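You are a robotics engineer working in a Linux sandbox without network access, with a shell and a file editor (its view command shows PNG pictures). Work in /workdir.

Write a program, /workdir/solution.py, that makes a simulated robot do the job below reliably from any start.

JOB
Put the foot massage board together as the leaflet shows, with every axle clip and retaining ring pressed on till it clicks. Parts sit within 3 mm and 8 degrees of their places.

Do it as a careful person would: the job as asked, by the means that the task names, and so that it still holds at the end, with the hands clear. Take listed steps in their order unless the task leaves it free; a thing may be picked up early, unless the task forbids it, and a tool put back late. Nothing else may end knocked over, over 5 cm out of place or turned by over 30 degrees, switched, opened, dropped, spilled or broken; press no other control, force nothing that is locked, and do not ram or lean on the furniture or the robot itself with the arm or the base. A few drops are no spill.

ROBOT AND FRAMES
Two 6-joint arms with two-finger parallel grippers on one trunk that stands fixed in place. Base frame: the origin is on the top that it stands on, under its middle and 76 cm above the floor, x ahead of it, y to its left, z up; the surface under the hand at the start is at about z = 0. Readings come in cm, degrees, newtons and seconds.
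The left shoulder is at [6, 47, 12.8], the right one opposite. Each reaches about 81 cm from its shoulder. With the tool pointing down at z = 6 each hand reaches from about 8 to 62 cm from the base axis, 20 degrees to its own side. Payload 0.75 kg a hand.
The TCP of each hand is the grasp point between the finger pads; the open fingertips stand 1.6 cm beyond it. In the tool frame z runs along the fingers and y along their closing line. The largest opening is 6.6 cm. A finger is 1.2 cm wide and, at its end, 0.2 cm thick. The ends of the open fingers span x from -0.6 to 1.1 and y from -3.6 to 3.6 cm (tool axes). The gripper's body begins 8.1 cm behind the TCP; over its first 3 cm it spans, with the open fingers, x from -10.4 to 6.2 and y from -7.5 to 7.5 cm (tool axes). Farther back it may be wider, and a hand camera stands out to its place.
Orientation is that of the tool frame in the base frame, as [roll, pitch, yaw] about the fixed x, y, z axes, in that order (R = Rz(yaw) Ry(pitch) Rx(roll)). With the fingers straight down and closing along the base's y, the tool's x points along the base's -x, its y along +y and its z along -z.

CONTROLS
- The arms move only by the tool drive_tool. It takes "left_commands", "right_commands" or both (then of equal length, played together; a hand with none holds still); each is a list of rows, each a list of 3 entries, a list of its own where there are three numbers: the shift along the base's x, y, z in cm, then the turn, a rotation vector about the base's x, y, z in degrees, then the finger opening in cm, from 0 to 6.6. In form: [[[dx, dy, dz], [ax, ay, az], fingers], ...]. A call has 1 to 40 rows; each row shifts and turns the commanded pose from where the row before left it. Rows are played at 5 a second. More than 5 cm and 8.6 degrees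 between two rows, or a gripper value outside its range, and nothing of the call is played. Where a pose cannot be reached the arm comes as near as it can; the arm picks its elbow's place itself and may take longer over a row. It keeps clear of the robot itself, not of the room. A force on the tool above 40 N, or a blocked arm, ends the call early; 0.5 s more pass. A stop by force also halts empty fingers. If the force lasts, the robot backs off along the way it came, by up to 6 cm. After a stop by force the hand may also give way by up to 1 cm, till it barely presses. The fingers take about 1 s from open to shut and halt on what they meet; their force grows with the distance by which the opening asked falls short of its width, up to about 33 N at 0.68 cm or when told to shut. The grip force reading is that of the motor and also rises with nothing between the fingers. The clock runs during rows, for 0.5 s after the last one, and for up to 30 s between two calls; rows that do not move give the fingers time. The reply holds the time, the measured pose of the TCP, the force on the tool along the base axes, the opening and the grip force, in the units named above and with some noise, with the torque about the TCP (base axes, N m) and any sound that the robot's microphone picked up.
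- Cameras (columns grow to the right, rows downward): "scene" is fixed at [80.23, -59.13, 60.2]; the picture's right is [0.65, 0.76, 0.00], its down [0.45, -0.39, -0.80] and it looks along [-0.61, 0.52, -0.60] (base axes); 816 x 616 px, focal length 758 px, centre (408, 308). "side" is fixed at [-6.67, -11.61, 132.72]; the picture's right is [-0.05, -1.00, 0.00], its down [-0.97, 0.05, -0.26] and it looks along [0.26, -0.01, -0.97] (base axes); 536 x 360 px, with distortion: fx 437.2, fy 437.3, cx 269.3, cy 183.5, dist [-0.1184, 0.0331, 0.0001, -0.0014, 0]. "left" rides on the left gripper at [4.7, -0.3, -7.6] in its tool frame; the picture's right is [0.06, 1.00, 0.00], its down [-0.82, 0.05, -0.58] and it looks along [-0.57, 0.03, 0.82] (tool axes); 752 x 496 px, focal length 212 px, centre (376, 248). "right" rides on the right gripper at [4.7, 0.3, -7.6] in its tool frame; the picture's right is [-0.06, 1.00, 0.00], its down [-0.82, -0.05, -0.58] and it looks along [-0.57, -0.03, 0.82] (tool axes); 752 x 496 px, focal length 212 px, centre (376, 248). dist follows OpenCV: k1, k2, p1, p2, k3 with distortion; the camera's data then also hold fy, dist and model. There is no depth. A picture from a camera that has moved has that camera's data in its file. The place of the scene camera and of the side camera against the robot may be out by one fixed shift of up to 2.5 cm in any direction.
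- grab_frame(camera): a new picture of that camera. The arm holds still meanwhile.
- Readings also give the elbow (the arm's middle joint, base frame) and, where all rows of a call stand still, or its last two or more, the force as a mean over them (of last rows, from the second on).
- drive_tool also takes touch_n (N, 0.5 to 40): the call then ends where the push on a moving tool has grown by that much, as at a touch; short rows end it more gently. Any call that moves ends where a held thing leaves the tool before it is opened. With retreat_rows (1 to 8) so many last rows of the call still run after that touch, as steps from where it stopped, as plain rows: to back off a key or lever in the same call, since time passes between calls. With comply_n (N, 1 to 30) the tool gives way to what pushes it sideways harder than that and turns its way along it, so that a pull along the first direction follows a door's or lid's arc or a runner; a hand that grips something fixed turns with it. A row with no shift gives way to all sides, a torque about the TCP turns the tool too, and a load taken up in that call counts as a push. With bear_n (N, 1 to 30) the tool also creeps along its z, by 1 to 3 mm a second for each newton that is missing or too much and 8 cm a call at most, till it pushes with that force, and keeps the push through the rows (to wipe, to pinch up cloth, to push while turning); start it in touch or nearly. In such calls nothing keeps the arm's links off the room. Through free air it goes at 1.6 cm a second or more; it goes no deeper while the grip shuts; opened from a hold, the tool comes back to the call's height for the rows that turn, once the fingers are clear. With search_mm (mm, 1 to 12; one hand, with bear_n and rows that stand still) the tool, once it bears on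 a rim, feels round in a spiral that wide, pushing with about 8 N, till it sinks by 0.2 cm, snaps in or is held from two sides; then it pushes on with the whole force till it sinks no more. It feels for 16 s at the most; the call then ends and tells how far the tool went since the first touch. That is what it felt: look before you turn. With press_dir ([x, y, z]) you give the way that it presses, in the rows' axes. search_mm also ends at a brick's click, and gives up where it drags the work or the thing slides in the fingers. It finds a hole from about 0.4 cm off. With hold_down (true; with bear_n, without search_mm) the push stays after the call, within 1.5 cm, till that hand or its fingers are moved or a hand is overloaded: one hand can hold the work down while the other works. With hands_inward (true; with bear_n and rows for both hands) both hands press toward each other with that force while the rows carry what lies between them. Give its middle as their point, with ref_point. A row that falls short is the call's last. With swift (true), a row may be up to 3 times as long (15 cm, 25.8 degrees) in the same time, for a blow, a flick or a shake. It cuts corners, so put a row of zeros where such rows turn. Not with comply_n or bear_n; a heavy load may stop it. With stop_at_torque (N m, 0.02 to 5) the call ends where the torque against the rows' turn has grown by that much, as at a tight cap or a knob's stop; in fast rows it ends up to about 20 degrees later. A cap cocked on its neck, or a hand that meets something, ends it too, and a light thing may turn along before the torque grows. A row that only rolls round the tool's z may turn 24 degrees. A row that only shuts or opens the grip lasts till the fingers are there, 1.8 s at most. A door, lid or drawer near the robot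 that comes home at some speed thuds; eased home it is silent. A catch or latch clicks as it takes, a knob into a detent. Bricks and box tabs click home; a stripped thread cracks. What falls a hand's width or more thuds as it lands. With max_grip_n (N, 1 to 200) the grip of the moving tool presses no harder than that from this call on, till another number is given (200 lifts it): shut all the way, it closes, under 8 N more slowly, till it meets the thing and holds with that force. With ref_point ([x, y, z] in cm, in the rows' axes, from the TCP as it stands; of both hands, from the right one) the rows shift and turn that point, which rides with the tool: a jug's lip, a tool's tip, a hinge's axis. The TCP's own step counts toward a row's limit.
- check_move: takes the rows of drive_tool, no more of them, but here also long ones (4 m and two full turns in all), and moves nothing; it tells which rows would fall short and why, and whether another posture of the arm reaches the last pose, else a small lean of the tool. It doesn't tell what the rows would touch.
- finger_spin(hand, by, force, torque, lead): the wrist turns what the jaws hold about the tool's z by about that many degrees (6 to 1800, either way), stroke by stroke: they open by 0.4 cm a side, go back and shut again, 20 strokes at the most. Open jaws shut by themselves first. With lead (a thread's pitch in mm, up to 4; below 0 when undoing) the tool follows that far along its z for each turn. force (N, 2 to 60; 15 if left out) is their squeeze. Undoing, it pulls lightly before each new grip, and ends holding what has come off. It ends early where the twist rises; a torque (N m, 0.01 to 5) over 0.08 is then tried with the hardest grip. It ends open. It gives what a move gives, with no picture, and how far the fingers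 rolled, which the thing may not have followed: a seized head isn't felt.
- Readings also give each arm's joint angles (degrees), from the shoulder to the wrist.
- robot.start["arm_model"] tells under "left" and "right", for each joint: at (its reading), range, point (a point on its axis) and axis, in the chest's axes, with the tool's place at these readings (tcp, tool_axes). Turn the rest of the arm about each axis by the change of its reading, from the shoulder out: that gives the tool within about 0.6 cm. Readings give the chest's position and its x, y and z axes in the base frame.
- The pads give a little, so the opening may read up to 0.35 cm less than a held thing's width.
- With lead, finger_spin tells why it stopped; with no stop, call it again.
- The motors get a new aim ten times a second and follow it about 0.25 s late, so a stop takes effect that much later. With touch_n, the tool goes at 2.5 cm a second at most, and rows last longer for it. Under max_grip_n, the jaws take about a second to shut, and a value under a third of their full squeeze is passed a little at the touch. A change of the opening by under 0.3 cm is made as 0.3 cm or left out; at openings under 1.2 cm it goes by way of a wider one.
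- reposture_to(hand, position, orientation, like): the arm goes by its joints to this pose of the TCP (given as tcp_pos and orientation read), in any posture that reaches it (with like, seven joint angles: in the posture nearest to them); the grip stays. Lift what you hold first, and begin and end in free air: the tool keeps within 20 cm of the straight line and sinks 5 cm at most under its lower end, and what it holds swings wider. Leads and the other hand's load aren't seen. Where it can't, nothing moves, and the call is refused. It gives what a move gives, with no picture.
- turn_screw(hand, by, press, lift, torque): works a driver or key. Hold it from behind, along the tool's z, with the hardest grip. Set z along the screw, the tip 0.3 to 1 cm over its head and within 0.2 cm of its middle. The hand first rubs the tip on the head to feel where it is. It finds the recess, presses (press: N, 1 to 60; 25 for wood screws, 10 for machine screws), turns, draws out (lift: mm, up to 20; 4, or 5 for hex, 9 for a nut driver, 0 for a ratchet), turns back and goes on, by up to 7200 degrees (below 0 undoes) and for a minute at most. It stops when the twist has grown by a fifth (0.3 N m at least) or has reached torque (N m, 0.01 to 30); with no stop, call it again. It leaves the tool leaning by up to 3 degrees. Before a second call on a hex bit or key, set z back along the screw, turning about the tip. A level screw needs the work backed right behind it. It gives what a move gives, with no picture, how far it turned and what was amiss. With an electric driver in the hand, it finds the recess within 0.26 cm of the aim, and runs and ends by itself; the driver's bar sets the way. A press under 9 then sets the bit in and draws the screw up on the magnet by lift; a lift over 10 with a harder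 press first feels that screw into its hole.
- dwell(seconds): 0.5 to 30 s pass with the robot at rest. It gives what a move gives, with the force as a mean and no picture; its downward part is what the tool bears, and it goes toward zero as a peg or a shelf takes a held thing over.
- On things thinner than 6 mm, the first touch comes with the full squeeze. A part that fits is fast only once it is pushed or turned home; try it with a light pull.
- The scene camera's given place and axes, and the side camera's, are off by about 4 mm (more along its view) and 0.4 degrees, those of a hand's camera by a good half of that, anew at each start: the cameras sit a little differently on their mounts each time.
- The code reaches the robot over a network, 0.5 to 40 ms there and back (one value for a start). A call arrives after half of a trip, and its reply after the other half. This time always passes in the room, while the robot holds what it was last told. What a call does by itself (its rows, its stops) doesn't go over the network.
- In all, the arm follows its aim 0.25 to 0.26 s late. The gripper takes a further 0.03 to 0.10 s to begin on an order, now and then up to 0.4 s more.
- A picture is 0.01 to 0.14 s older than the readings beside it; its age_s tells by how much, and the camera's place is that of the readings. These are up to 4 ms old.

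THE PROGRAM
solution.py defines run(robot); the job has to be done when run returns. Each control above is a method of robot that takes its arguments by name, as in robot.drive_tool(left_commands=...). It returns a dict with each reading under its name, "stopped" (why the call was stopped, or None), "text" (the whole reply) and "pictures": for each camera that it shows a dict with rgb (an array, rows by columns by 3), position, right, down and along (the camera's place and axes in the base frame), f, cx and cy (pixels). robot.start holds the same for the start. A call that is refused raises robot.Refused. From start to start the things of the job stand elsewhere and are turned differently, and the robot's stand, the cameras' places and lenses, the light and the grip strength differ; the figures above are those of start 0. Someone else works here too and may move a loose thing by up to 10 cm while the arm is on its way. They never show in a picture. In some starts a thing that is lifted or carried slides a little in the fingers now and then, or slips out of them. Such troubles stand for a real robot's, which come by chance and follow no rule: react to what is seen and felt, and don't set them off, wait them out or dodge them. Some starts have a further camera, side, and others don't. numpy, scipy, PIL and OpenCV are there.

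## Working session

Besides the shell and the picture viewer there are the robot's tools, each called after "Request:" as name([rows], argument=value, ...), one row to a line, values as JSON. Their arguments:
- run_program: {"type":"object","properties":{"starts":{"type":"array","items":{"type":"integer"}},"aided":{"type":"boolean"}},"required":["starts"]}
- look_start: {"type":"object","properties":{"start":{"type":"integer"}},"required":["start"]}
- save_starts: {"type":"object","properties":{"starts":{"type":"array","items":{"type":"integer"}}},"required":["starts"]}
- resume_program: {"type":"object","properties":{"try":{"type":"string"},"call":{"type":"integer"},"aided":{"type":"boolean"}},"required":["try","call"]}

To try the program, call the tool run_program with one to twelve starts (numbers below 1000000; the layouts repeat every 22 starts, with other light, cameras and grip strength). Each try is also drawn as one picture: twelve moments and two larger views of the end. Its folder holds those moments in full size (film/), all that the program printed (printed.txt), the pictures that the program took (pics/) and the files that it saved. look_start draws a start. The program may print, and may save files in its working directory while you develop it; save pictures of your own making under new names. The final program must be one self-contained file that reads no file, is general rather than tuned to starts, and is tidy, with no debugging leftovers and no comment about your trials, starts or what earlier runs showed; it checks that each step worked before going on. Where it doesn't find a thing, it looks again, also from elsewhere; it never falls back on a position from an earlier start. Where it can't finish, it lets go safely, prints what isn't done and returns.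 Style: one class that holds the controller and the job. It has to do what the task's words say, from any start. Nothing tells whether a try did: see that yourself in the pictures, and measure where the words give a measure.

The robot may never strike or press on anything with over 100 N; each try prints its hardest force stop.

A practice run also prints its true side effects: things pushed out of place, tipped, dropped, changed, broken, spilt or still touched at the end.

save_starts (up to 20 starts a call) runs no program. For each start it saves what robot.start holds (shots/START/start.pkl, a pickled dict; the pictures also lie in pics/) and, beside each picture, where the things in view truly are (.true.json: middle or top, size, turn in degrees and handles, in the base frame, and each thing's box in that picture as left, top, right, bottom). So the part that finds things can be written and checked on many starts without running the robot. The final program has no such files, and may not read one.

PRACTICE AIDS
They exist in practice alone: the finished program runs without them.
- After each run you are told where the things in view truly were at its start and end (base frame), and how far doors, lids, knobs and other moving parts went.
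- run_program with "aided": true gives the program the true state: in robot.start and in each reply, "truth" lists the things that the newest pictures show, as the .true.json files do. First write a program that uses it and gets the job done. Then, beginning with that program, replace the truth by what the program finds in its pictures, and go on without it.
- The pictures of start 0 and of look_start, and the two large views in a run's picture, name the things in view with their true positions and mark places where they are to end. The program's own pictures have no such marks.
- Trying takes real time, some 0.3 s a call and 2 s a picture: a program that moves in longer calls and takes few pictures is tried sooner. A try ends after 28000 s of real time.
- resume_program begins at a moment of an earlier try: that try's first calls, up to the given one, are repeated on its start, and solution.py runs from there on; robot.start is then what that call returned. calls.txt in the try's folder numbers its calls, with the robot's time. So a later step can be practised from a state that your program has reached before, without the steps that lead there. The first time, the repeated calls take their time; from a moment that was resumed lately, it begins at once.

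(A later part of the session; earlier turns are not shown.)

Request:
run_program(starts=[0,4,7,10,12,13,19,21], aided=true)

```text
start 0: the program ran to its end; ended at 153 s after 82 calls; force stops 2, the hardest at 41 N; side effects: box was pushed out of place; picture: runs/011_start0/film.png
truly, at the start (base frame, cm): massage board middle [33.9, -12.8, 2.4], turned -87.0 degrees; ribbed roller middle [36.5, 10.2, 2.8], turned -84.0 degrees; fluted roller middle [35.7, 18.2, 2.8], turned -84.0 degrees; large steel ball middle [26.0, -32.8, 2.7], turned -90.0 degrees; large steel ball middle [26.0, -45.2, 2.7], turned -90.0 degrees; small steel ball middle [25.9, -39.0, 2.3], turned -90.0 degrees; small steel ball middle [26.4, -42.0, 2.3], turned 153.0 degrees; axle clip middle [25.0, 19.6, 1.8], turned 6.0 degrees; axle clip middle [25.4, 15.2, 1.8], turned 6.0 degrees; axle clip middle [25.8, 10.9, 1.8], turned 6.0 degrees; axle clip middle [26.3, 6.5, 1.8], turned 6.0 degrees; large retaining ring middle [33.5, -33.4, 1.8], turned -90.0 degrees; large retaining ring middle [42.8, -41.3, 1.8], turned 175.0 degrees; small retaining ring middle [43.2, -33.2, 1.7], turned 162.0 degrees; small retaining ring middle [32.7, -45.0, 1.7], turned -90.0 degrees; table box left latch middle [33.7, -52.7, 11.9], turned to 148.0 degrees (shut 0.0, open 150.0)
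truly, at the end (base frame, cm): massage board middle [33.9, -12.8, 2.4], turned -88.0 degrees; ribbed roller middle [36.5, 10.2, 2.8], turned -84.0 degrees; fluted roller middle [35.7, 18.2, 2.8], turned -84.0 degrees; large steel ball middle [26.1, -29.8, 2.7], turned -91.0 degrees; large steel ball middle [25.9, -42.3, 2.7], turned -92.0 degrees; small steel ball middle [26.0, -36.1, 2.3], turned -90.0 degrees; small steel ball middle [26.7, -39.0, 2.3], turned 162.0 degrees; axle clip middle [25.0, 19.6, 1.8], turned 6.0 degrees; axle clip middle [25.4, 15.2, 1.8], turned 6.0 degrees; axle clip middle [25.8, 10.9, 1.8], turned 6.0 degrees; axle clip middle [26.3, 6.5, 1.8], turned 6.0 degrees; large retaining ring middle [30.5, -29.5, 1.8], turned -109.0 degrees; large retaining ring middle [47.6, -28.7, 0.9], turned 155.0 degrees; small retaining ring middle [42.5, -28.6, 1.7], turned 170.0 degrees; small retaining ring middle [28.6, -33.7, 1.7], turned -117.0 degrees; roller board middle [32.6, 13.8, 0.7], turned -84.0 degrees
truly, parts that move: table box left latch turns from 0 (shut) to 150 (open) degrees: 148 at the start, 148 to 150 on the way, 150 at the end

start 4: the program ran to its end; ended at 6 s after 3 calls; force stops 0; side effects: none; picture: runs/011_start4/film.png
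truly, at the start (base frame, cm): massage board middle [26.1, -21.2, 2.4], turned -179.0 degrees; ribbed roller middle [31.6, 2.7, 2.8], turned -93.0 degrees; fluted roller middle [32.0, 10.7, 2.8], turned -93.0 degrees; large steel ball middle [21.0, -37.8, 2.7], turned -90.0 degrees; large steel ball middle [21.0, -50.2, 2.7], turned -90.0 degrees; small steel ball middle [21.0, -44.0, 2.3], turned -90.0 degrees; small steel ball middle [28.5, -44.0, 2.3], turned -90.0 degrees; axle clip middle [19.8, 13.4, 1.6], turned 147.0 degrees; axle clip middle [21.5, 9.4, 1.8], turned -3.0 degrees; axle clip middle [21.2, 5.0, 1.8], turned -3.0 degrees; axle clip middle [21.0, 0.6, 1.8], turned -3.0 degrees; large retaining ring middle [28.5, -38.4, 1.8], turned -90.0 degrees; large retaining ring middle [35.5, -49.6, 1.8], turned -90.0 degrees; small retaining ring middle [35.9, -40.0, 1.7], turned -90.0 degrees; small retaining ring middle [27.7, -50.0, 1.7], turned -90.0 degrees; table box left latch middle [28.7, -57.7, 11.9], turned to 148.0 degrees (shut 0.0, open 150.0)
truly, at the end (base frame, cm): massage board middle [26.1, -21.2, 2.4], turned -179.0 degrees; ribbed roller middle [31.6, 2.7, 2.8], turned -93.0 degrees; fluted roller middle [32.0, 10.7, 2.8], turned -93.0 degrees; large steel ball middle [21.0, -37.8, 2.7], turned -90.0 degrees; large steel ball middle [21.0, -50.2, 2.7], turned -90.0 degrees; small steel ball middle [21.0, -44.0, 2.3], turned -90.0 degrees; small steel ball middle [28.5, -44.0, 2.3], turned -90.0 degrees; axle clip middle [19.8, 13.4, 1.6], turned 147.0 degrees; axle clip middle [21.5, 9.4, 1.8], turned -3.0 degrees; axle clip middle [21.2, 5.0, 1.8], turned -3.0 degrees; axle clip middle [21.0, 0.6, 1.8], turned -3.0 degrees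; large retaining ring middle [28.5, -38.4, 1.8], turned -90.0 degrees; large retaining ring middle [35.5, -49.6, 1.8], turned -90.0 degrees; small retaining ring middle [35.9, -40.0, 1.7], turned -90.0 degrees; small retaining ring middle [27.7, -50.0, 1.7], turned -90.0 degrees; roller board middle [28.3, 6.8, 0.7], turned -93.0 degrees
truly, parts that move: table box left latch turns from 0 (shut) to 150 (open) degrees: 148 at the start, 148 to 148 on the way, 148 at the end

start 7: the program ran to its end; ended at 150 s after 82 calls; force stops 1, the hardest at 41 N; side effects: box tipped; box lid was pushed out of place; box was pushed out of place; picture: runs/011_start7/film.png
truly, at the start (base frame, cm): massage board middle [21.8, -17.5, 2.4], turned -2.0 degrees; ribbed roller middle [31.6, 10.6, 2.8], turned -87.0 degrees; fluted roller middle [31.2, 18.6, 2.8], turned -87.0 degrees; large steel ball middle [21.0, -32.8, 2.7], turned -90.0 degrees; large steel ball middle [21.0, -45.2, 2.7], turned -90.0 degrees; small steel ball middle [21.0, -39.0, 2.3], turned -90.0 degrees; small steel ball middle [28.5, -39.0, 2.3], turned -90.0 degrees; axle clip middle [18.8, 19.7, 1.6], turned 164.0 degrees; axle clip middle [20.8, 16.2, 1.8], turned 3.0 degrees; axle clip middle [21.0, 11.8, 1.8], turned 3.0 degrees; axle clip middle [21.2, 7.4, 1.8], turned 3.0 degrees; large retaining ring middle [28.5, -33.4, 1.8], turned -90.0 degrees; large retaining ring middle [38.7, -45.4, 1.8], turned 92.0 degrees; small retaining ring middle [35.9, -35.0, 1.7], turned -90.0 degrees; small retaining ring middle [27.7, -45.0, 1.7], turned -90.0 degrees; table box left latch middle [28.7, -52.7, 11.9], turned to 148.0 degrees (shut 0.0, open 150.0)
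truly, at the end (base frame, cm): massage board middle [21.7, -17.0, 2.4], turned 1.0 degrees; ribbed roller middle [31.6, 10.6, 2.8], turned -87.0 degrees; fluted roller middle [31.2, 18.6, 2.8], turned -87.0 degrees; large steel ball middle [17.6, -29.7, 2.7], turned -67.0 degrees; large steel ball middle [19.0, -41.9, 2.7], turned -74.0 degrees; small steel ball middle [18.3, -35.7, 2.3], turned -74.0 degrees; small steel ball middle [25.8, -34.9, 2.3], turned -79.0 degrees; axle clip middle [18.8, 19.7, 1.6], turned 164.0 degrees; axle clip middle [20.8, 16.2, 1.8], turned 3.0 degrees; axle clip middle [21.0, 11.8, 1.8], turned 3.0 degrees; axle clip middle [21.2, 7.4, 1.8], turned 3.0 degrees; large retaining ring middle [25.2, -29.4, 1.8], turned -83.0 degrees; large retaining ring middle [30.6, -38.9, 1.8], turned 106.0 degrees; small retaining ring middle [32.7, -30.1, 1.7], turned -83.0 degrees; small retaining ring middle [24.7, -41.9, 1.7], turned -88.0 degrees; roller board middle [27.9, 14.3, 0.7], turned -87.0 degrees
truly, parts that move: table box left latch turns from 0 (shut) to 150 (open) degrees: 148 at the start, 148 to 150 on the way, 150 at the end

start 10: the program ran to its end; ended at 154 s after 82 calls; force stops 1, the hardest at 43 N; side effects: box was pushed out of place; picture: runs/011_start10/film.png
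truly, at the start (base frame, cm): massage board middle [30.0, -3.2, 2.4], turned 95.0 degrees; ribbed roller middle [37.7, 19.4, 2.8], turned -90.0 degrees; fluted roller middle [37.8, 27.4, 2.8], turned -90.0 degrees; large steel ball middle [29.5, -32.2, 2.7], turned 154.0 degrees; large steel ball middle [26.0, -35.2, 2.7], turned -90.0 degrees; small steel ball middle [26.0, -29.0, 2.3], turned -90.0 degrees; small steel ball middle [33.5, -29.0, 2.3], turned -89.0 degrees; axle clip middle [27.3, 29.9, 1.8], turned 0.0 degrees; axle clip middle [27.3, 25.5, 1.8], turned 0.0 degrees; axle clip middle [27.2, 21.1, 1.8], turned 0.0 degrees; axle clip middle [24.2, 17.5, 1.6], turned 85.0 degrees; large retaining ring middle [33.5, -23.4, 1.8], turned -90.0 degrees; large retaining ring middle [43.4, -33.3, 1.8], turned 135.0 degrees; small retaining ring middle [42.8, -22.6, 1.7], turned 143.0 degrees; small retaining ring middle [32.7, -35.0, 1.7], turned -90.0 degrees; table box left latch middle [33.7, -42.7, 11.9], turned to 148.0 degrees (shut 0.0, open 150.0)
truly, at the end (base frame, cm): massage board middle [30.0, -3.2, 2.4], turned 95.0 degrees; ribbed roller middle [37.7, 19.4, 2.8], turned -90.0 degrees; fluted roller middle [37.8, 27.4, 2.8], turned -90.0 degrees; large steel ball middle [31.3, -31.5, 2.7], turned 163.0 degrees; large steel ball middle [27.7, -31.5, 2.7], turned 31.0 degrees; small steel ball middle [26.0, -28.8, 2.3], turned -90.0 degrees; small steel ball middle [33.6, -28.9, 2.3], turned -102.0 degrees; axle clip middle [27.3, 29.9, 1.8], turned 0.0 degrees; axle clip middle [27.3, 25.5, 1.8], turned 0.0 degrees; axle clip middle [27.2, 21.1, 1.8], turned 0.0 degrees; axle clip middle [24.2, 17.5, 1.6], turned 85.0 degrees; large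 retaining ring middle [33.5, -23.3, 1.8], turned -90.0 degrees; large retaining ring middle [43.4, -33.2, 1.8], turned 135.0 degrees; small retaining ring middle [42.8, -22.5, 1.7], turned 143.0 degrees; small retaining ring middle [34.6, -33.6, 1.7], turned -88.0 degrees; roller board middle [34.3, 23.3, 0.7], turned -90.0 degrees
truly, parts that move: table box left latch turns from 0 (shut) to 150 (open) degrees: 148 at the start, 148 to 150 on the way, 150 at the end

start 12: the program ran to its end; ended at 158 s after 82 calls; force stops 1, the hardest at 54 N; side effects: box was pushed out of place; picture: runs/011_start12/film.png
truly, at the start (base frame, cm): massage board middle [27.5, -13.0, 2.4], turned -90.0 degrees; ribbed roller middle [31.2, 9.2, 2.8], turned -87.0 degrees; fluted roller middle [30.7, 17.2, 2.8], turned -87.0 degrees; large steel ball middle [21.0, -32.8, 2.7], turned -90.0 degrees; large steel ball middle [21.0, -45.2, 2.7], turned -90.0 degrees; small steel ball middle [21.0, -39.0, 2.3], turned -90.0 degrees; small steel ball middle [28.5, -39.0, 2.3], turned -90.0 degrees; axle clip middle [20.0, 19.1, 1.8], turned 3.0 degrees; axle clip middle [20.1, 15.6, 1.6], turned -84.0 degrees; axle clip middle [20.6, 10.3, 1.8], turned 3.0 degrees; axle clip middle [22.2, 6.9, 1.6], turned -90.0 degrees; large retaining ring middle [28.4, -32.3, 1.8], turned -163.0 degrees; large retaining ring middle [39.8, -47.8, 1.4], turned 173.0 degrees; small retaining ring middle [38.2, -37.2, 1.7], turned -14.0 degrees; small retaining ring middle [27.7, -45.0, 1.7], turned -90.0 degrees; tee shirt middle [48.6, 36.0, 2.2], its own corners (two of the hem, then the upper outer ends) [[74.1, 24.6, 0.3], [74.0, 40.9, 0.9], [39.6,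 45.5, 3.5], [38.5, 25.3, 4.6]], the middle of its top edge [26.5, 36.4, 0.8], 34% lying open
truly, at the end (base frame, cm): massage board middle [26.4, -10.7, 2.4], turned -90.0 degrees; ribbed roller middle [31.2, 9.2, 2.8], turned -87.0 degrees; fluted roller middle [30.7, 17.2, 2.8], turned -87.0 degrees; large steel ball middle [21.8, -33.6, 2.7], turned -70.0 degrees; large steel ball middle [27.5, -44.5, 2.7], turned -57.0 degrees; small steel ball middle [24.7, -38.9, 2.3], turned -62.0 degrees; small steel ball middle [24.0, -31.0, 2.3], turned -51.0 degrees; axle clip middle [20.0, 19.1, 1.8], turned 3.0 degrees; axle clip middle [20.1, 15.6, 1.6], turned -84.0 degrees; axle clip middle [20.6, 10.3, 1.8], turned 3.0 degrees; axle clip middle [22.2, 6.9, 1.6], turned -90.0 degrees; large retaining ring middle [25.0, -27.3, 1.5], turned -165.0 degrees; large retaining ring middle [56.2, -41.9, 1.0], turned 122.0 degrees; small retaining ring middle [29.7, -26.9, 1.7], turned -30.0 degrees; small retaining ring middle [28.0, -37.5, 1.7], turned -80.0 degrees; roller board middle [27.4, 12.9, 0.7], turned -87.0 degrees
truly, parts that move: table box left latch turns from 0 (shut) to 150 (open) degrees: 148 at the start, 148 to 150 on the way, 149.8 at the end

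start 13: the program ran to its end; ended at 152 s after 82 calls; force stops 1, the hardest at 49 N; side effects: fm ball1 on the floor; box was pushed out of place; picture: runs/011_start13/film.png
truly, at the start (base frame, cm): massage board middle [27.5, -11.8, 2.4], turned 16.0 degrees; ribbed roller middle [37.1, 14.2, 2.8], turned -83.0 degrees; fluted roller middle [36.1, 22.1, 2.8], turned -83.0 degrees; large steel ball middle [26.0, -27.7, 2.7], turned -90.0 degrees; large steel ball middle [26.0, -40.2, 2.7], turned -90.0 degrees; small steel ball middle [27.6, -31.5, 2.3], turned 139.0 degrees; small steel ball middle [33.5, -34.0, 2.3], turned -90.0 degrees; axle clip middle [25.4, 23.2, 1.8], turned 7.0 degrees; axle clip middle [25.9, 18.8, 1.8], turned 7.0 degrees; axle clip middle [28.1, 14.5, 1.6], turned 40.0 degrees; axle clip middle [27.1, 10.1, 1.8], turned 7.0 degrees; large retaining ring middle [33.5, -28.4, 1.8], turned -90.0 degrees; large retaining ring middle [39.8, -36.2, 1.8], turned -3.0 degrees; small retaining ring middle [40.9, -30.0, 1.7], turned -90.0 degrees; small retaining ring middle [32.7, -40.0, 1.7], turned -90.0 degrees; table box left latch middle [33.7, -47.7, 11.9], turned to 148.0 degrees (shut 0.0, open 150.0)
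truly, at the end (base frame, cm): massage board middle [27.3, -11.2, 2.4], turned 13.0 degrees; ribbed roller middle [37.1, 14.2, 2.8], turned -83.0 degrees; fluted roller middle [36.1, 22.1, 2.8], turned -83.0 degrees; large steel ball middle [22.1, -23.3, 2.7], turned -77.0 degrees; large steel ball middle [-38.8, -15.6, -74.2], turned -44.0 degrees; small steel ball middle [25.3, -27.7, 2.3], turned 144.0 degrees; small steel ball middle [30.6, -27.9, 2.4], turned -87.0 degrees; axle clip middle [25.4, 23.2, 1.8], turned 7.0 degrees; axle clip middle [25.9, 18.8, 1.8], turned 7.0 degrees; axle clip middle [28.1, 14.5, 1.6], turned 40.0 degrees; axle clip middle [27.1, 10.1, 1.8], turned 7.0 degrees; large retaining ring middle [29.7, -22.8, 1.8], turned -79.0 degrees; large retaining ring middle [42.7, -22.8, 1.4], turned 30.0 degrees; small retaining ring middle [36.7, -21.1, 1.7], turned -77.0 degrees; small retaining ring middle [33.7, -26.3, 1.7], turned -3.0 degrees; roller board middle [33.2, 17.6, 0.7], turned -83.0 degrees
truly, parts that move: table box left latch turns from 0 (shut) to 150 (open) degrees: 148 at the start, 148 to 150 on the way, 150 at the end; table box right latch turns from 0 (shut) to 150 (open) degrees: 148.3 at the start, 148.3 to 148.3 on the way, 148.3 at the end

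start 19: the program ran to its end; ended at 144 s after 82 calls; force stops 0; side effects: box was pushed out of place; picture: runs/011_start19/film.png
truly, at the start (base frame, cm): massage board middle [27.1, -11.8, 2.4], turned -179.0 degrees; ribbed roller middle [37.0, 9.1, 2.8], turned -90.0 degrees; fluted roller middle [37.0, 17.1, 2.8], turned -90.0 degrees; large steel ball middle [26.0, -32.8, 2.7], turned -90.0 degrees; large steel ball middle [26.0, -45.2, 2.7], turned -90.0 degrees; small steel ball middle [26.0, -39.0, 2.3], turned -90.0 degrees; small steel ball middle [33.5, -39.0, 2.3], turned -90.0 degrees; axle clip middle [26.5, 19.6, 1.8], turned 0.0 degrees; axle clip middle [26.5, 15.2, 1.8], turned 0.0 degrees; axle clip middle [24.0, 9.2, 1.6], turned -99.0 degrees; axle clip middle [28.0, 5.5, 1.6], turned 125.0 degrees; large retaining ring middle [33.5, -33.4, 1.8], turned -90.0 degrees; large retaining ring middle [45.0, -42.2, 1.6], turned 31.0 degrees; small retaining ring middle [41.1, -29.4, 1.6], turned -53.0 degrees; small retaining ring middle [32.7, -45.0, 1.7], turned -90.0 degrees; shorts middle [53.9, 55.9, 1.0], its own corners (two of the hem, then the upper outer ends) [[27.7, 65.6, 0.2], [32.7, 42.5, 0.2], [79.2, 48.8, 1.4], [73.7, 68.6, 0.2]], the middle of its top edge [77.2, 57.0, 0.6], 49% lying open
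truly, at the end (base frame, cm): massage board middle [27.1, -11.8, 2.4], turned -179.0 degrees; ribbed roller middle [37.0, 9.1, 2.8], turned -90.0 degrees; fluted roller middle [37.0, 17.1, 2.8], turned -90.0 degrees; large steel ball middle [26.6, -27.4, 2.7], turned -79.0 degrees; large steel ball middle [29.1, -39.6, 2.7], turned -78.0 degrees; small steel ball middle [27.8, -33.6, 2.3], turned -79.0 degrees; small steel ball middle [35.2, -32.2, 2.3], turned -81.0 degrees; axle clip middle [26.5, 19.6, 1.8], turned 0.0 degrees; axle clip middle [26.5, 15.2, 1.8], turned 0.0 degrees; axle clip middle [24.0, 9.2, 1.6], turned -99.0 degrees; axle clip middle [28.0, 5.5, 1.6], turned 125.0 degrees; large retaining ring middle [34.2, -27.3, 1.8], turned -81.0 degrees; large retaining ring middle [48.6, -36.7, 1.5], turned -23.0 degrees; small retaining ring middle [41.3, -21.1, 1.6], turned -52.0 degrees; small retaining ring middle [35.3, -38.4, 1.7], turned -78.0 degrees; roller board middle [33.5, 13.0, 0.7], turned -90.0 degrees
truly, parts that move: table box left latch turns from 0 (shut) to 150 (open) degrees: 148 at the start, 148 to 150 on the way, 150 at the end

start 21: the program ran to its end; ended at 146 s after 82 calls; force stops 3, the hardest at 67 N; side effects: fm ball3 on the floor; box was pushed out of place; box lid was pushed out of place; picture: runs/011_start21/film.png
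truly, at the start (base frame, cm): massage board middle [24.2, -11.0, 2.4], turned 165.0 degrees; ribbed roller middle [32.0, 9.1, 2.8], turned -90.0 degrees; fluted roller middle [32.0, 17.1, 2.8], turned -90.0 degrees; large steel ball middle [21.0, -32.8, 2.7], turned -90.0 degrees; large steel ball middle [21.0, -45.2, 2.7], turned -90.0 degrees; small steel ball middle [23.7, -39.2, 2.3], turned 174.0 degrees; small steel ball middle [28.5, -39.0, 2.3], turned -90.0 degrees; axle clip middle [21.5, 19.6, 1.8], turned 0.0 degrees; axle clip middle [21.5, 15.2, 1.8], turned 0.0 degrees; axle clip middle [21.5, 10.8, 1.8], turned 0.0 degrees; axle clip middle [21.5, 6.4, 1.8], turned 0.0 degrees; large retaining ring middle [28.5, -33.4, 1.8], turned -90.0 degrees; large retaining ring middle [37.9, -47.7, 1.6], turned 173.0 degrees; small retaining ring middle [37.2, -37.2, 1.7], turned 119.0 degrees; small retaining ring middle [27.7, -45.0, 1.7], turned -90.0 degrees; table box left latch middle [28.7, -52.7, 11.9], turned to 148.0 degrees (shut 0.0, open 150.0)
truly, at the end (base frame, cm): massage board middle [24.2, -11.0, 2.4], turned 165.0 degrees; ribbed roller middle [32.0, 9.1, 2.8], turned -90.0 degrees; fluted roller middle [32.0, 17.1, 2.8], turned -90.0 degrees; large steel ball middle [19.6, -26.8, 2.7], turned -98.0 degrees; large steel ball middle [13.5, -37.5, 1.8], turned -24.0 degrees; small steel ball middle [23.9, -29.4, 2.3], turned 104.0 degrees; small steel ball middle [-30.1, -19.0, -74.6], turned -70.0 degrees; axle clip middle [21.5, 19.6, 1.8], turned 0.0 degrees; axle clip middle [21.5, 15.2, 1.8], turned 0.0 degrees; axle clip middle [21.5, 10.8, 1.8], turned 0.0 degrees; axle clip middle [21.5, 6.4, 1.8], turned 0.0 degrees; large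 retaining ring middle [28.1, -27.5, 1.8], turned -97.0 degrees; large retaining ring middle [60.5, -38.3, 0.9], turned 134.0 degrees; small retaining ring middle [36.0, -31.3, 1.7], turned 112.0 degrees; small retaining ring middle [19.7, -35.8, 1.9], turned -92.0 degrees; roller board middle [28.5, 13.0, 0.7], turned -90.0 degrees
truly, parts that move: table box left latch turns from 0 (shut) to 150 (open) degrees: 148 at the start, 147.9 to 150 on the way, 150 at the end
```

```bash
cd /workdir && ls src tools runs && wc -l src/*.py && cat src/a_geometry.py src/b_shapes.py
```

```text
runs:
003_start5
004_start5
005_start5
006_start10
006_start14
006_start3
007_start5
008_start3
009_start3
009_start8
010_start8
011_start0
011_start10
011_start12
011_start13
011_start19
011_start21
011_start4
011_start7

src:
a_geometry.py
b_shapes.py
c_vision.py
d_search.py
e_terrain.py
f_class.py
g_plan.py

tools:
__pycache__
ba.py
ba2.py
ba3.py
calib.py
core.py
crop.py
dev.py
errfit.py
errs.py
ex.py
exp1.py
kin.py
mont.py
moves.py
ov.py
ovl.py
plot.py
truth.py
vis.py
  116 src/a_geometry.py
  133 src/b_shapes.py
  152 src/c_vision.py
   67 src/d_search.py
   28 src/e_terrain.py
  252 src/f_class.py
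   37 src/g_plan.py
  785 total
"""Puts the foot massage board together: rollers, axle clips, balls, retaining rings.

Lengths are in cm, angles in radians, poses are 4 x 4 matrices. The hand cameras find
everything by fitting known outlines to picture edges. Views of the board also calibrate
each arm's joint offsets, so that what is seen and what is commanded agree.
"""
from types import SimpleNamespace as Record

import cv2
import numpy as np
from scipy.spatial.transform import Rotation

DEG = np.pi / 180
X, Y, Z = np.eye(3)
inv = np.linalg.inv
norm = np.linalg.norm


# ---------------------------------------------------------------- poses and solids

def pose(shift=(0, 0, 0), turn=(0, 0, 0)):
    """The pose with this position and this rotation vector."""
    matrix = np.eye(4)
    matrix[:3, :3] = cv2.Rodrigues(np.array(turn, float))[0]
    matrix[:3, 3] = shift
    return matrix


def apply(matrix, points):
    return points @ np.swapaxes(matrix[..., :3, :3], -1, -2) + matrix[..., None, :3, 3]


def between(start, end):
    """Shift and rotation vector, in the outer axes, that lead from one pose to another."""
    turn = Rotation.from_matrix(end[:3, :3] @ start[:3, :3].T).as_rotvec()
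    return np.r_[end[:3, 3] - start[:3, 3], turn]


def moved(start, step):
    """A pose shifted, and turned about its own origin, in the outer axes."""
    end = pose(turn=step[3:] if len(step) > 3 else (0, 0, 0)) @ start
    end[:3, 3] = start[:3, 3] + step[:3]
    return end


def box(centre, size):
    return (np.array(list(np.ndindex(2, 2, 2))) - .5) * size + centre


def lathe(profile, centre=(0, 0), sides=40):
    """Corners of a body turned about z; the profile lists (radius, height)."""
    angle = np.arange(sides) * 2 * np.pi / sides
    return np.vstack([np.c_[centre[0] + r * np.cos(angle), centre[1] + r * np.sin(angle),
                            np.full(sides, z)] for r, z in profile])


def taper(*levels):
    """Corners of a finger section; a level is (z, least x, most x, least y, most y)."""
    return np.array([(x, y, z) for z, x0, x1, y0, y1 in levels
                     for x in (x0, x1) for y in (y0, y1)], float)


def solid(corners, *rims):
    """A convex body; one can look through it where all its rims overlap."""
    return [corners, *rims]


def placed(solids, matrix):
    return [[apply(matrix, points) for points in body] for body in solids]


# ---------------------------------------------------------------- the arm

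UPPER_ARM, FOREARM, HAND = np.array([5.955, 0, 30.]), 30., 19.98
JOINT_AXES = (Z, Y, Y, Z, Y, Z)
LINKS = (0 * Z, UPPER_ARM, FOREARM * Z, 0 * Z, 0 * Z, HAND * Z)
LOWEST = np.array([-170, -95, 33, -150, 12, -168]) * DEG
HIGHEST = np.array([170, 65, 168, 150, 121, 168]) * DEG
SAG = np.array([0, .6, .3, 0, 0, 0]) * DEG
STRETCH = 59.8
DOWN = pose(turn=np.pi * Y)


def forward(shoulder, joints):
    """The tool's pose at these joint angles, and each joint's (point, axis)."""
    tool, hinges = pose(shoulder), []
    for axis, link, angle in zip(JOINT_AXES, LINKS, joints):
        hinges.append((tool[:3, 3], tool[:3, :3] @ axis))
        tool = tool @ pose(turn=axis * angle) @ pose(link)
    return tool, np.array(hinges)


def inverse(shoulder, tools, stretch=60.58):
    """Elbow-up joint angles for a stack of tool poses; too far ones are drawn in."""
    x, y, z = np.moveaxis(tools[..., :3, 3] - HAND * tools[..., :3, 2] - shoulder, -1, 0)
    waist, rise = np.arctan2(y, x), np.arctan2(np.hypot(x, y), z)
    upper = norm(UPPER_ARM)
    reach = np.clip(np.sqrt(x * x + y * y + z * z), 2, stretch)
    lift = rise - np.arccos((upper ** 2 + reach ** 2 - FOREARM ** 2) / (2 * upper * reach))
    lift -= np.arctan2(UPPER_ARM[0], UPPER_ARM[2])
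    fore = rise + np.arccos((FOREARM ** 2 + reach ** 2 - upper ** 2) / (2 * FOREARM * reach))
    cw, sw, cf, sf = np.cos(waist), np.sin(waist), np.cos(fore), np.sin(fore)
    axes = np.array([[cw * cf, sw * cf, -sf], [-sw, cw, 0 * cw], [cw * sf, sw * sf, cf]])
    wrist = np.moveaxis(axes, (0, 1), (-2, -1)) @ tools[..., :3, :3]
    return np.stack([waist, lift, fore - lift,
                     np.arctan2(wrist[..., 1, 2], wrist[..., 0, 2]),
                     np.arccos(np.clip(wrist[..., 2, 2], -1, 1)),
                     np.arctan2(wrist[..., 2, 1], -wrist[..., 2, 0])], -1)


def play(joints):
    """How far each joint trails its command; the shoulder's friction grows with its load."""
    out = UPPER_ARM[2] * np.sin(joints[1] + .2) + FOREARM * np.sin(joints[1] + joints[2])
    return np.array([.14, .38 + .015 * out, .42, .16, .3, .17]) * DEG


# ---------------------------------------------------------------- the hand

WIDEST = 6.6
FINGERTIP = taper((1.55, -.21, .775, 0, .17), (-2, -.81, 1.5, 0, 1.675))
FINGER = [taper((1.6, -.25, .8, 0, .25), (-4.5, -1.5, 2., 0, 2.7)),
          taper((-4.3, -1.5, 2., 0, 2.7), (-5.1, -2.5, 2.9, 0, 2.7), (-8, -2.5, 2.9, 0, 2.7))]


BODY = [box((0, 0, -9.6), (6, 15.8, 3.8)), box((-6.7, 0, -11.5), (8.4, 6, 3.6)),
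        box((4.6, 0, -8.6), (4.2, 2.2, 3.2)), box((0, 0, -16), (7, 8, 10))]
PAD_X = .15
GRIP_ROOM = .9


def fingers(sections, gap):
    return [solid((corners + gap / 2 * Y) * (1, side, 1)) for corners in sections
            for side in (1, -1)]


def hand_points(gap):
    """Points all over the hand, densest at the fingertips, for testing its clearance."""
    def lattice(corners, *shares):
        corners = corners.reshape(2, 2, 2, 3)
        weights = [np.c_[1 - share, share] for share in shares]
        return np.einsum("ai,bj,ck,ijkl->abcl", *weights, corners).reshape(-1, 3)

    def even(count):
        return np.linspace(0, 1, count)

    finger = np.vstack([lattice(FINGER[0], even(7) ** 1.7, even(3), even(2)),
                        lattice(FINGER[1][4:], even(2), even(3), even(2))]) + gap / 2 * Y
    body = [lattice(corners, *(even(int(size / 3) + 2) for size in np.ptp(corners, axis=0)))
            for corners in BODY]
    return np.vstack([finger, finger * (1, -1, 1), *body])


# ---------------------------------------------------------------- the board and its parts

PLATE_TOP = 2.
RIBBED_X, FLUTED_X, FORK_Y = -10., -3.5, 5.4
LARGE_CUPS, SMALL_CUPS = ((3.6, 3.7), (10.2, -3.7)), ((3.6, -3.7), (10.2, 3.7))


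def fork(x, y):
    prongs = [box((x + side * .7725, y, 3.315), (.625, 1.39, 2.63)) for side in (1, -1)]
    return [solid(corners) for corners in prongs + [box((x, y, 2.845), (2.17, 1.39, 1.69))]]


def cup(centre, radius, step):
    rims = [lathe([(radius - .695, z)], centre) for z in (PLATE_TOP, step + .56)]
    return [solid(lathe([(r, PLATE_TOP), (r, z)], centre), *rims)
            for r, z in ((radius, step), (radius - .39, step + .56))]


FITTINGS = sum([fork(x, y) for x in (RIBBED_X, FLUTED_X) for y in (FORK_Y, -FORK_Y)]
               + [cup(centre, 2.55, 2.92) for centre in LARGE_CUPS]
               + [cup(centre, 2.15, 2.52) for centre in SMALL_CUPS], [])
PLATE = [solid(np.vstack([lathe([(1.97, .19), (1.97, 1.89)], (x, y), 24)
                          for x in (11.975, -11.975) for y in (5.775, -5.775)]))]
BOARD = [("dark", FITTINGS), ("grey", PLATE)]


def turns(axis, degrees):
    return np.array([pose(turn=angle * DEG * axis) for angle in degrees])


def combined(first, second):
    return (first[:, None] @ second).reshape(-1, 4, 4)


def grasps(leans, depth, closing=X):
    """Tool poses in a part's frame: jaws along closing, leant about that line."""
    start = pose(turn=np.cross(Y, closing) * np.pi / 2) @ DOWN
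    return start @ turns(Y, leans) @ pose((-PAD_X, 0, -depth))


def roller(name, colour, x):
    body = [solid(lathe([(1.8, -4.4), (1.8, 4.4)]))]
    return Record(name=name, colour=colour, solids=placed(body, pose(turn=np.pi / 2 * X)), radius=6.,
                  seats=[pose((x, 0, 4.1))], entry=1.2, clicks=False,
                  twins=combined(turns(Z, (0, 180)), turns(Y, range(0, 360, 10))),
                  grasps=grasps((0, 15, -15), .6), widths=[3.6] * 3,
                  rests=[pose(1.85 * Z)], yaws=range(0, 180, 15))


def ball(name, radius, cups):
    sphere = lathe([(radius * np.cos(a), radius * np.sin(a)) for a in np.linspace(-1.5, 1.5, 21)])
    leans = np.concatenate([turns(X, (0, 15, -15, 30, -30)), turns(Y, (15, -15))])
    return Record(name=name, colour="steel", solids=[solid(sphere)], radius=radius,
                  seats=[pose((*centre, PLATE_TOP + radius)) for centre in cups], entry=.7,
                  clicks=False, twins=combined(turns(Z, range(0, 360, 15)), leans),
                  grasps=grasps((0,), .8), widths=[2 * radius], rests=[pose(radius * Z)], yaws=(0,))


def ring(name, colour, radius, height, hole, cups, step):
    top, leans = height / 2, range(0, 360, 10)
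    body = solid(lathe([(radius, -top), (radius, top - .3), (radius - .3, top)]),
                 lathe([(hole, top)]), lathe([(hole, top - .4)]), lathe([(radius - .35, -top)]))
    return Record(name=name, colour=colour, solids=[body], radius=radius,
                  seats=[pose((*centre, step + top)) for centre in cups], entry=.9, clicks=True,
                  twins=turns(Z, range(0, 360, 15)), grasps=grasps(leans, 1.),
                  widths=[2 * radius] * len(leans), yaws=range(0, 360, 30),
                  rests=[pose(top * Z), pose(top * Z, np.pi * X), pose(radius * Z, np.pi / 2 * X)])


def clip():
    legs = [box((side * 1.335, 0, 0), (.43, 1.4, 1.66)) for side in (1, -1)]
    leans = range(0, 360, 10)
    return Record(name="axle clip", colour="red", radius=1.9, entry=1.4, clicks=True,
                  solids=[solid(corners) for corners in legs + [box((0, 0, .63), (3.1, 1.4, .4))]],
                  seats=[pose((x, y, 4.37)) for x in (RIBBED_X, FLUTED_X) for y in (FORK_Y, -FORK_Y)],
                  twins=turns(Z, (0, 180)), yaws=range(0, 360, 15),
                  grasps=np.concatenate([grasps(leans[:1], 1.05), grasps(leans[1:], 1.25),
                                         grasps(leans, 1.25, Y)]),
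                  widths=[3.1] * len(leans) + [1.4] * len(leans),
                  rests=[pose(.83 * Z), pose(.7 * Z, np.pi / 2 * X), pose(.83 * Z, np.pi * X),
                         pose(1.55 * Z, np.pi / 2 * Y)])


# The kinds of parts in the leaflet's order. seats: their places on the board; entry: how far
# above its seat a part is lined up; twins: turns that leave it alike; rests: ways it can lie.
KINDS = [roller("ribbed roller", "blue", RIBBED_X), roller("fluted roller", "dark", FLUTED_X),
         clip(), ball("large steel ball", 1.8, LARGE_CUPS), ball("small steel ball", 1.4, SMALL_CUPS),
         ring("large retaining ring", "orange", 2.55, 1.9, 1.6, LARGE_CUPS, 2.92),
         ring("small retaining ring", "green", 2.15, 1.7, 1.25, SMALL_CUPS, 2.52)]

# A colour's tone is a weighted sum of the logarithms of red, green and blue.
TONES = dict(dark=[[-.33, -.34, -.33]], grey=[[-1, 0, 1]], red=[[1, -1, 0]], orange=[[1, 0, -1]],
             green=[[-1, 1, 0]], blue=[[-1, 0, 1]], steel=np.eye(3))
CONTRAST = dict(dark=.4, grey=.12, red=.25, orange=.25, green=.25, blue=.25, steel=.15)
EDGE_NOISE = .6
```

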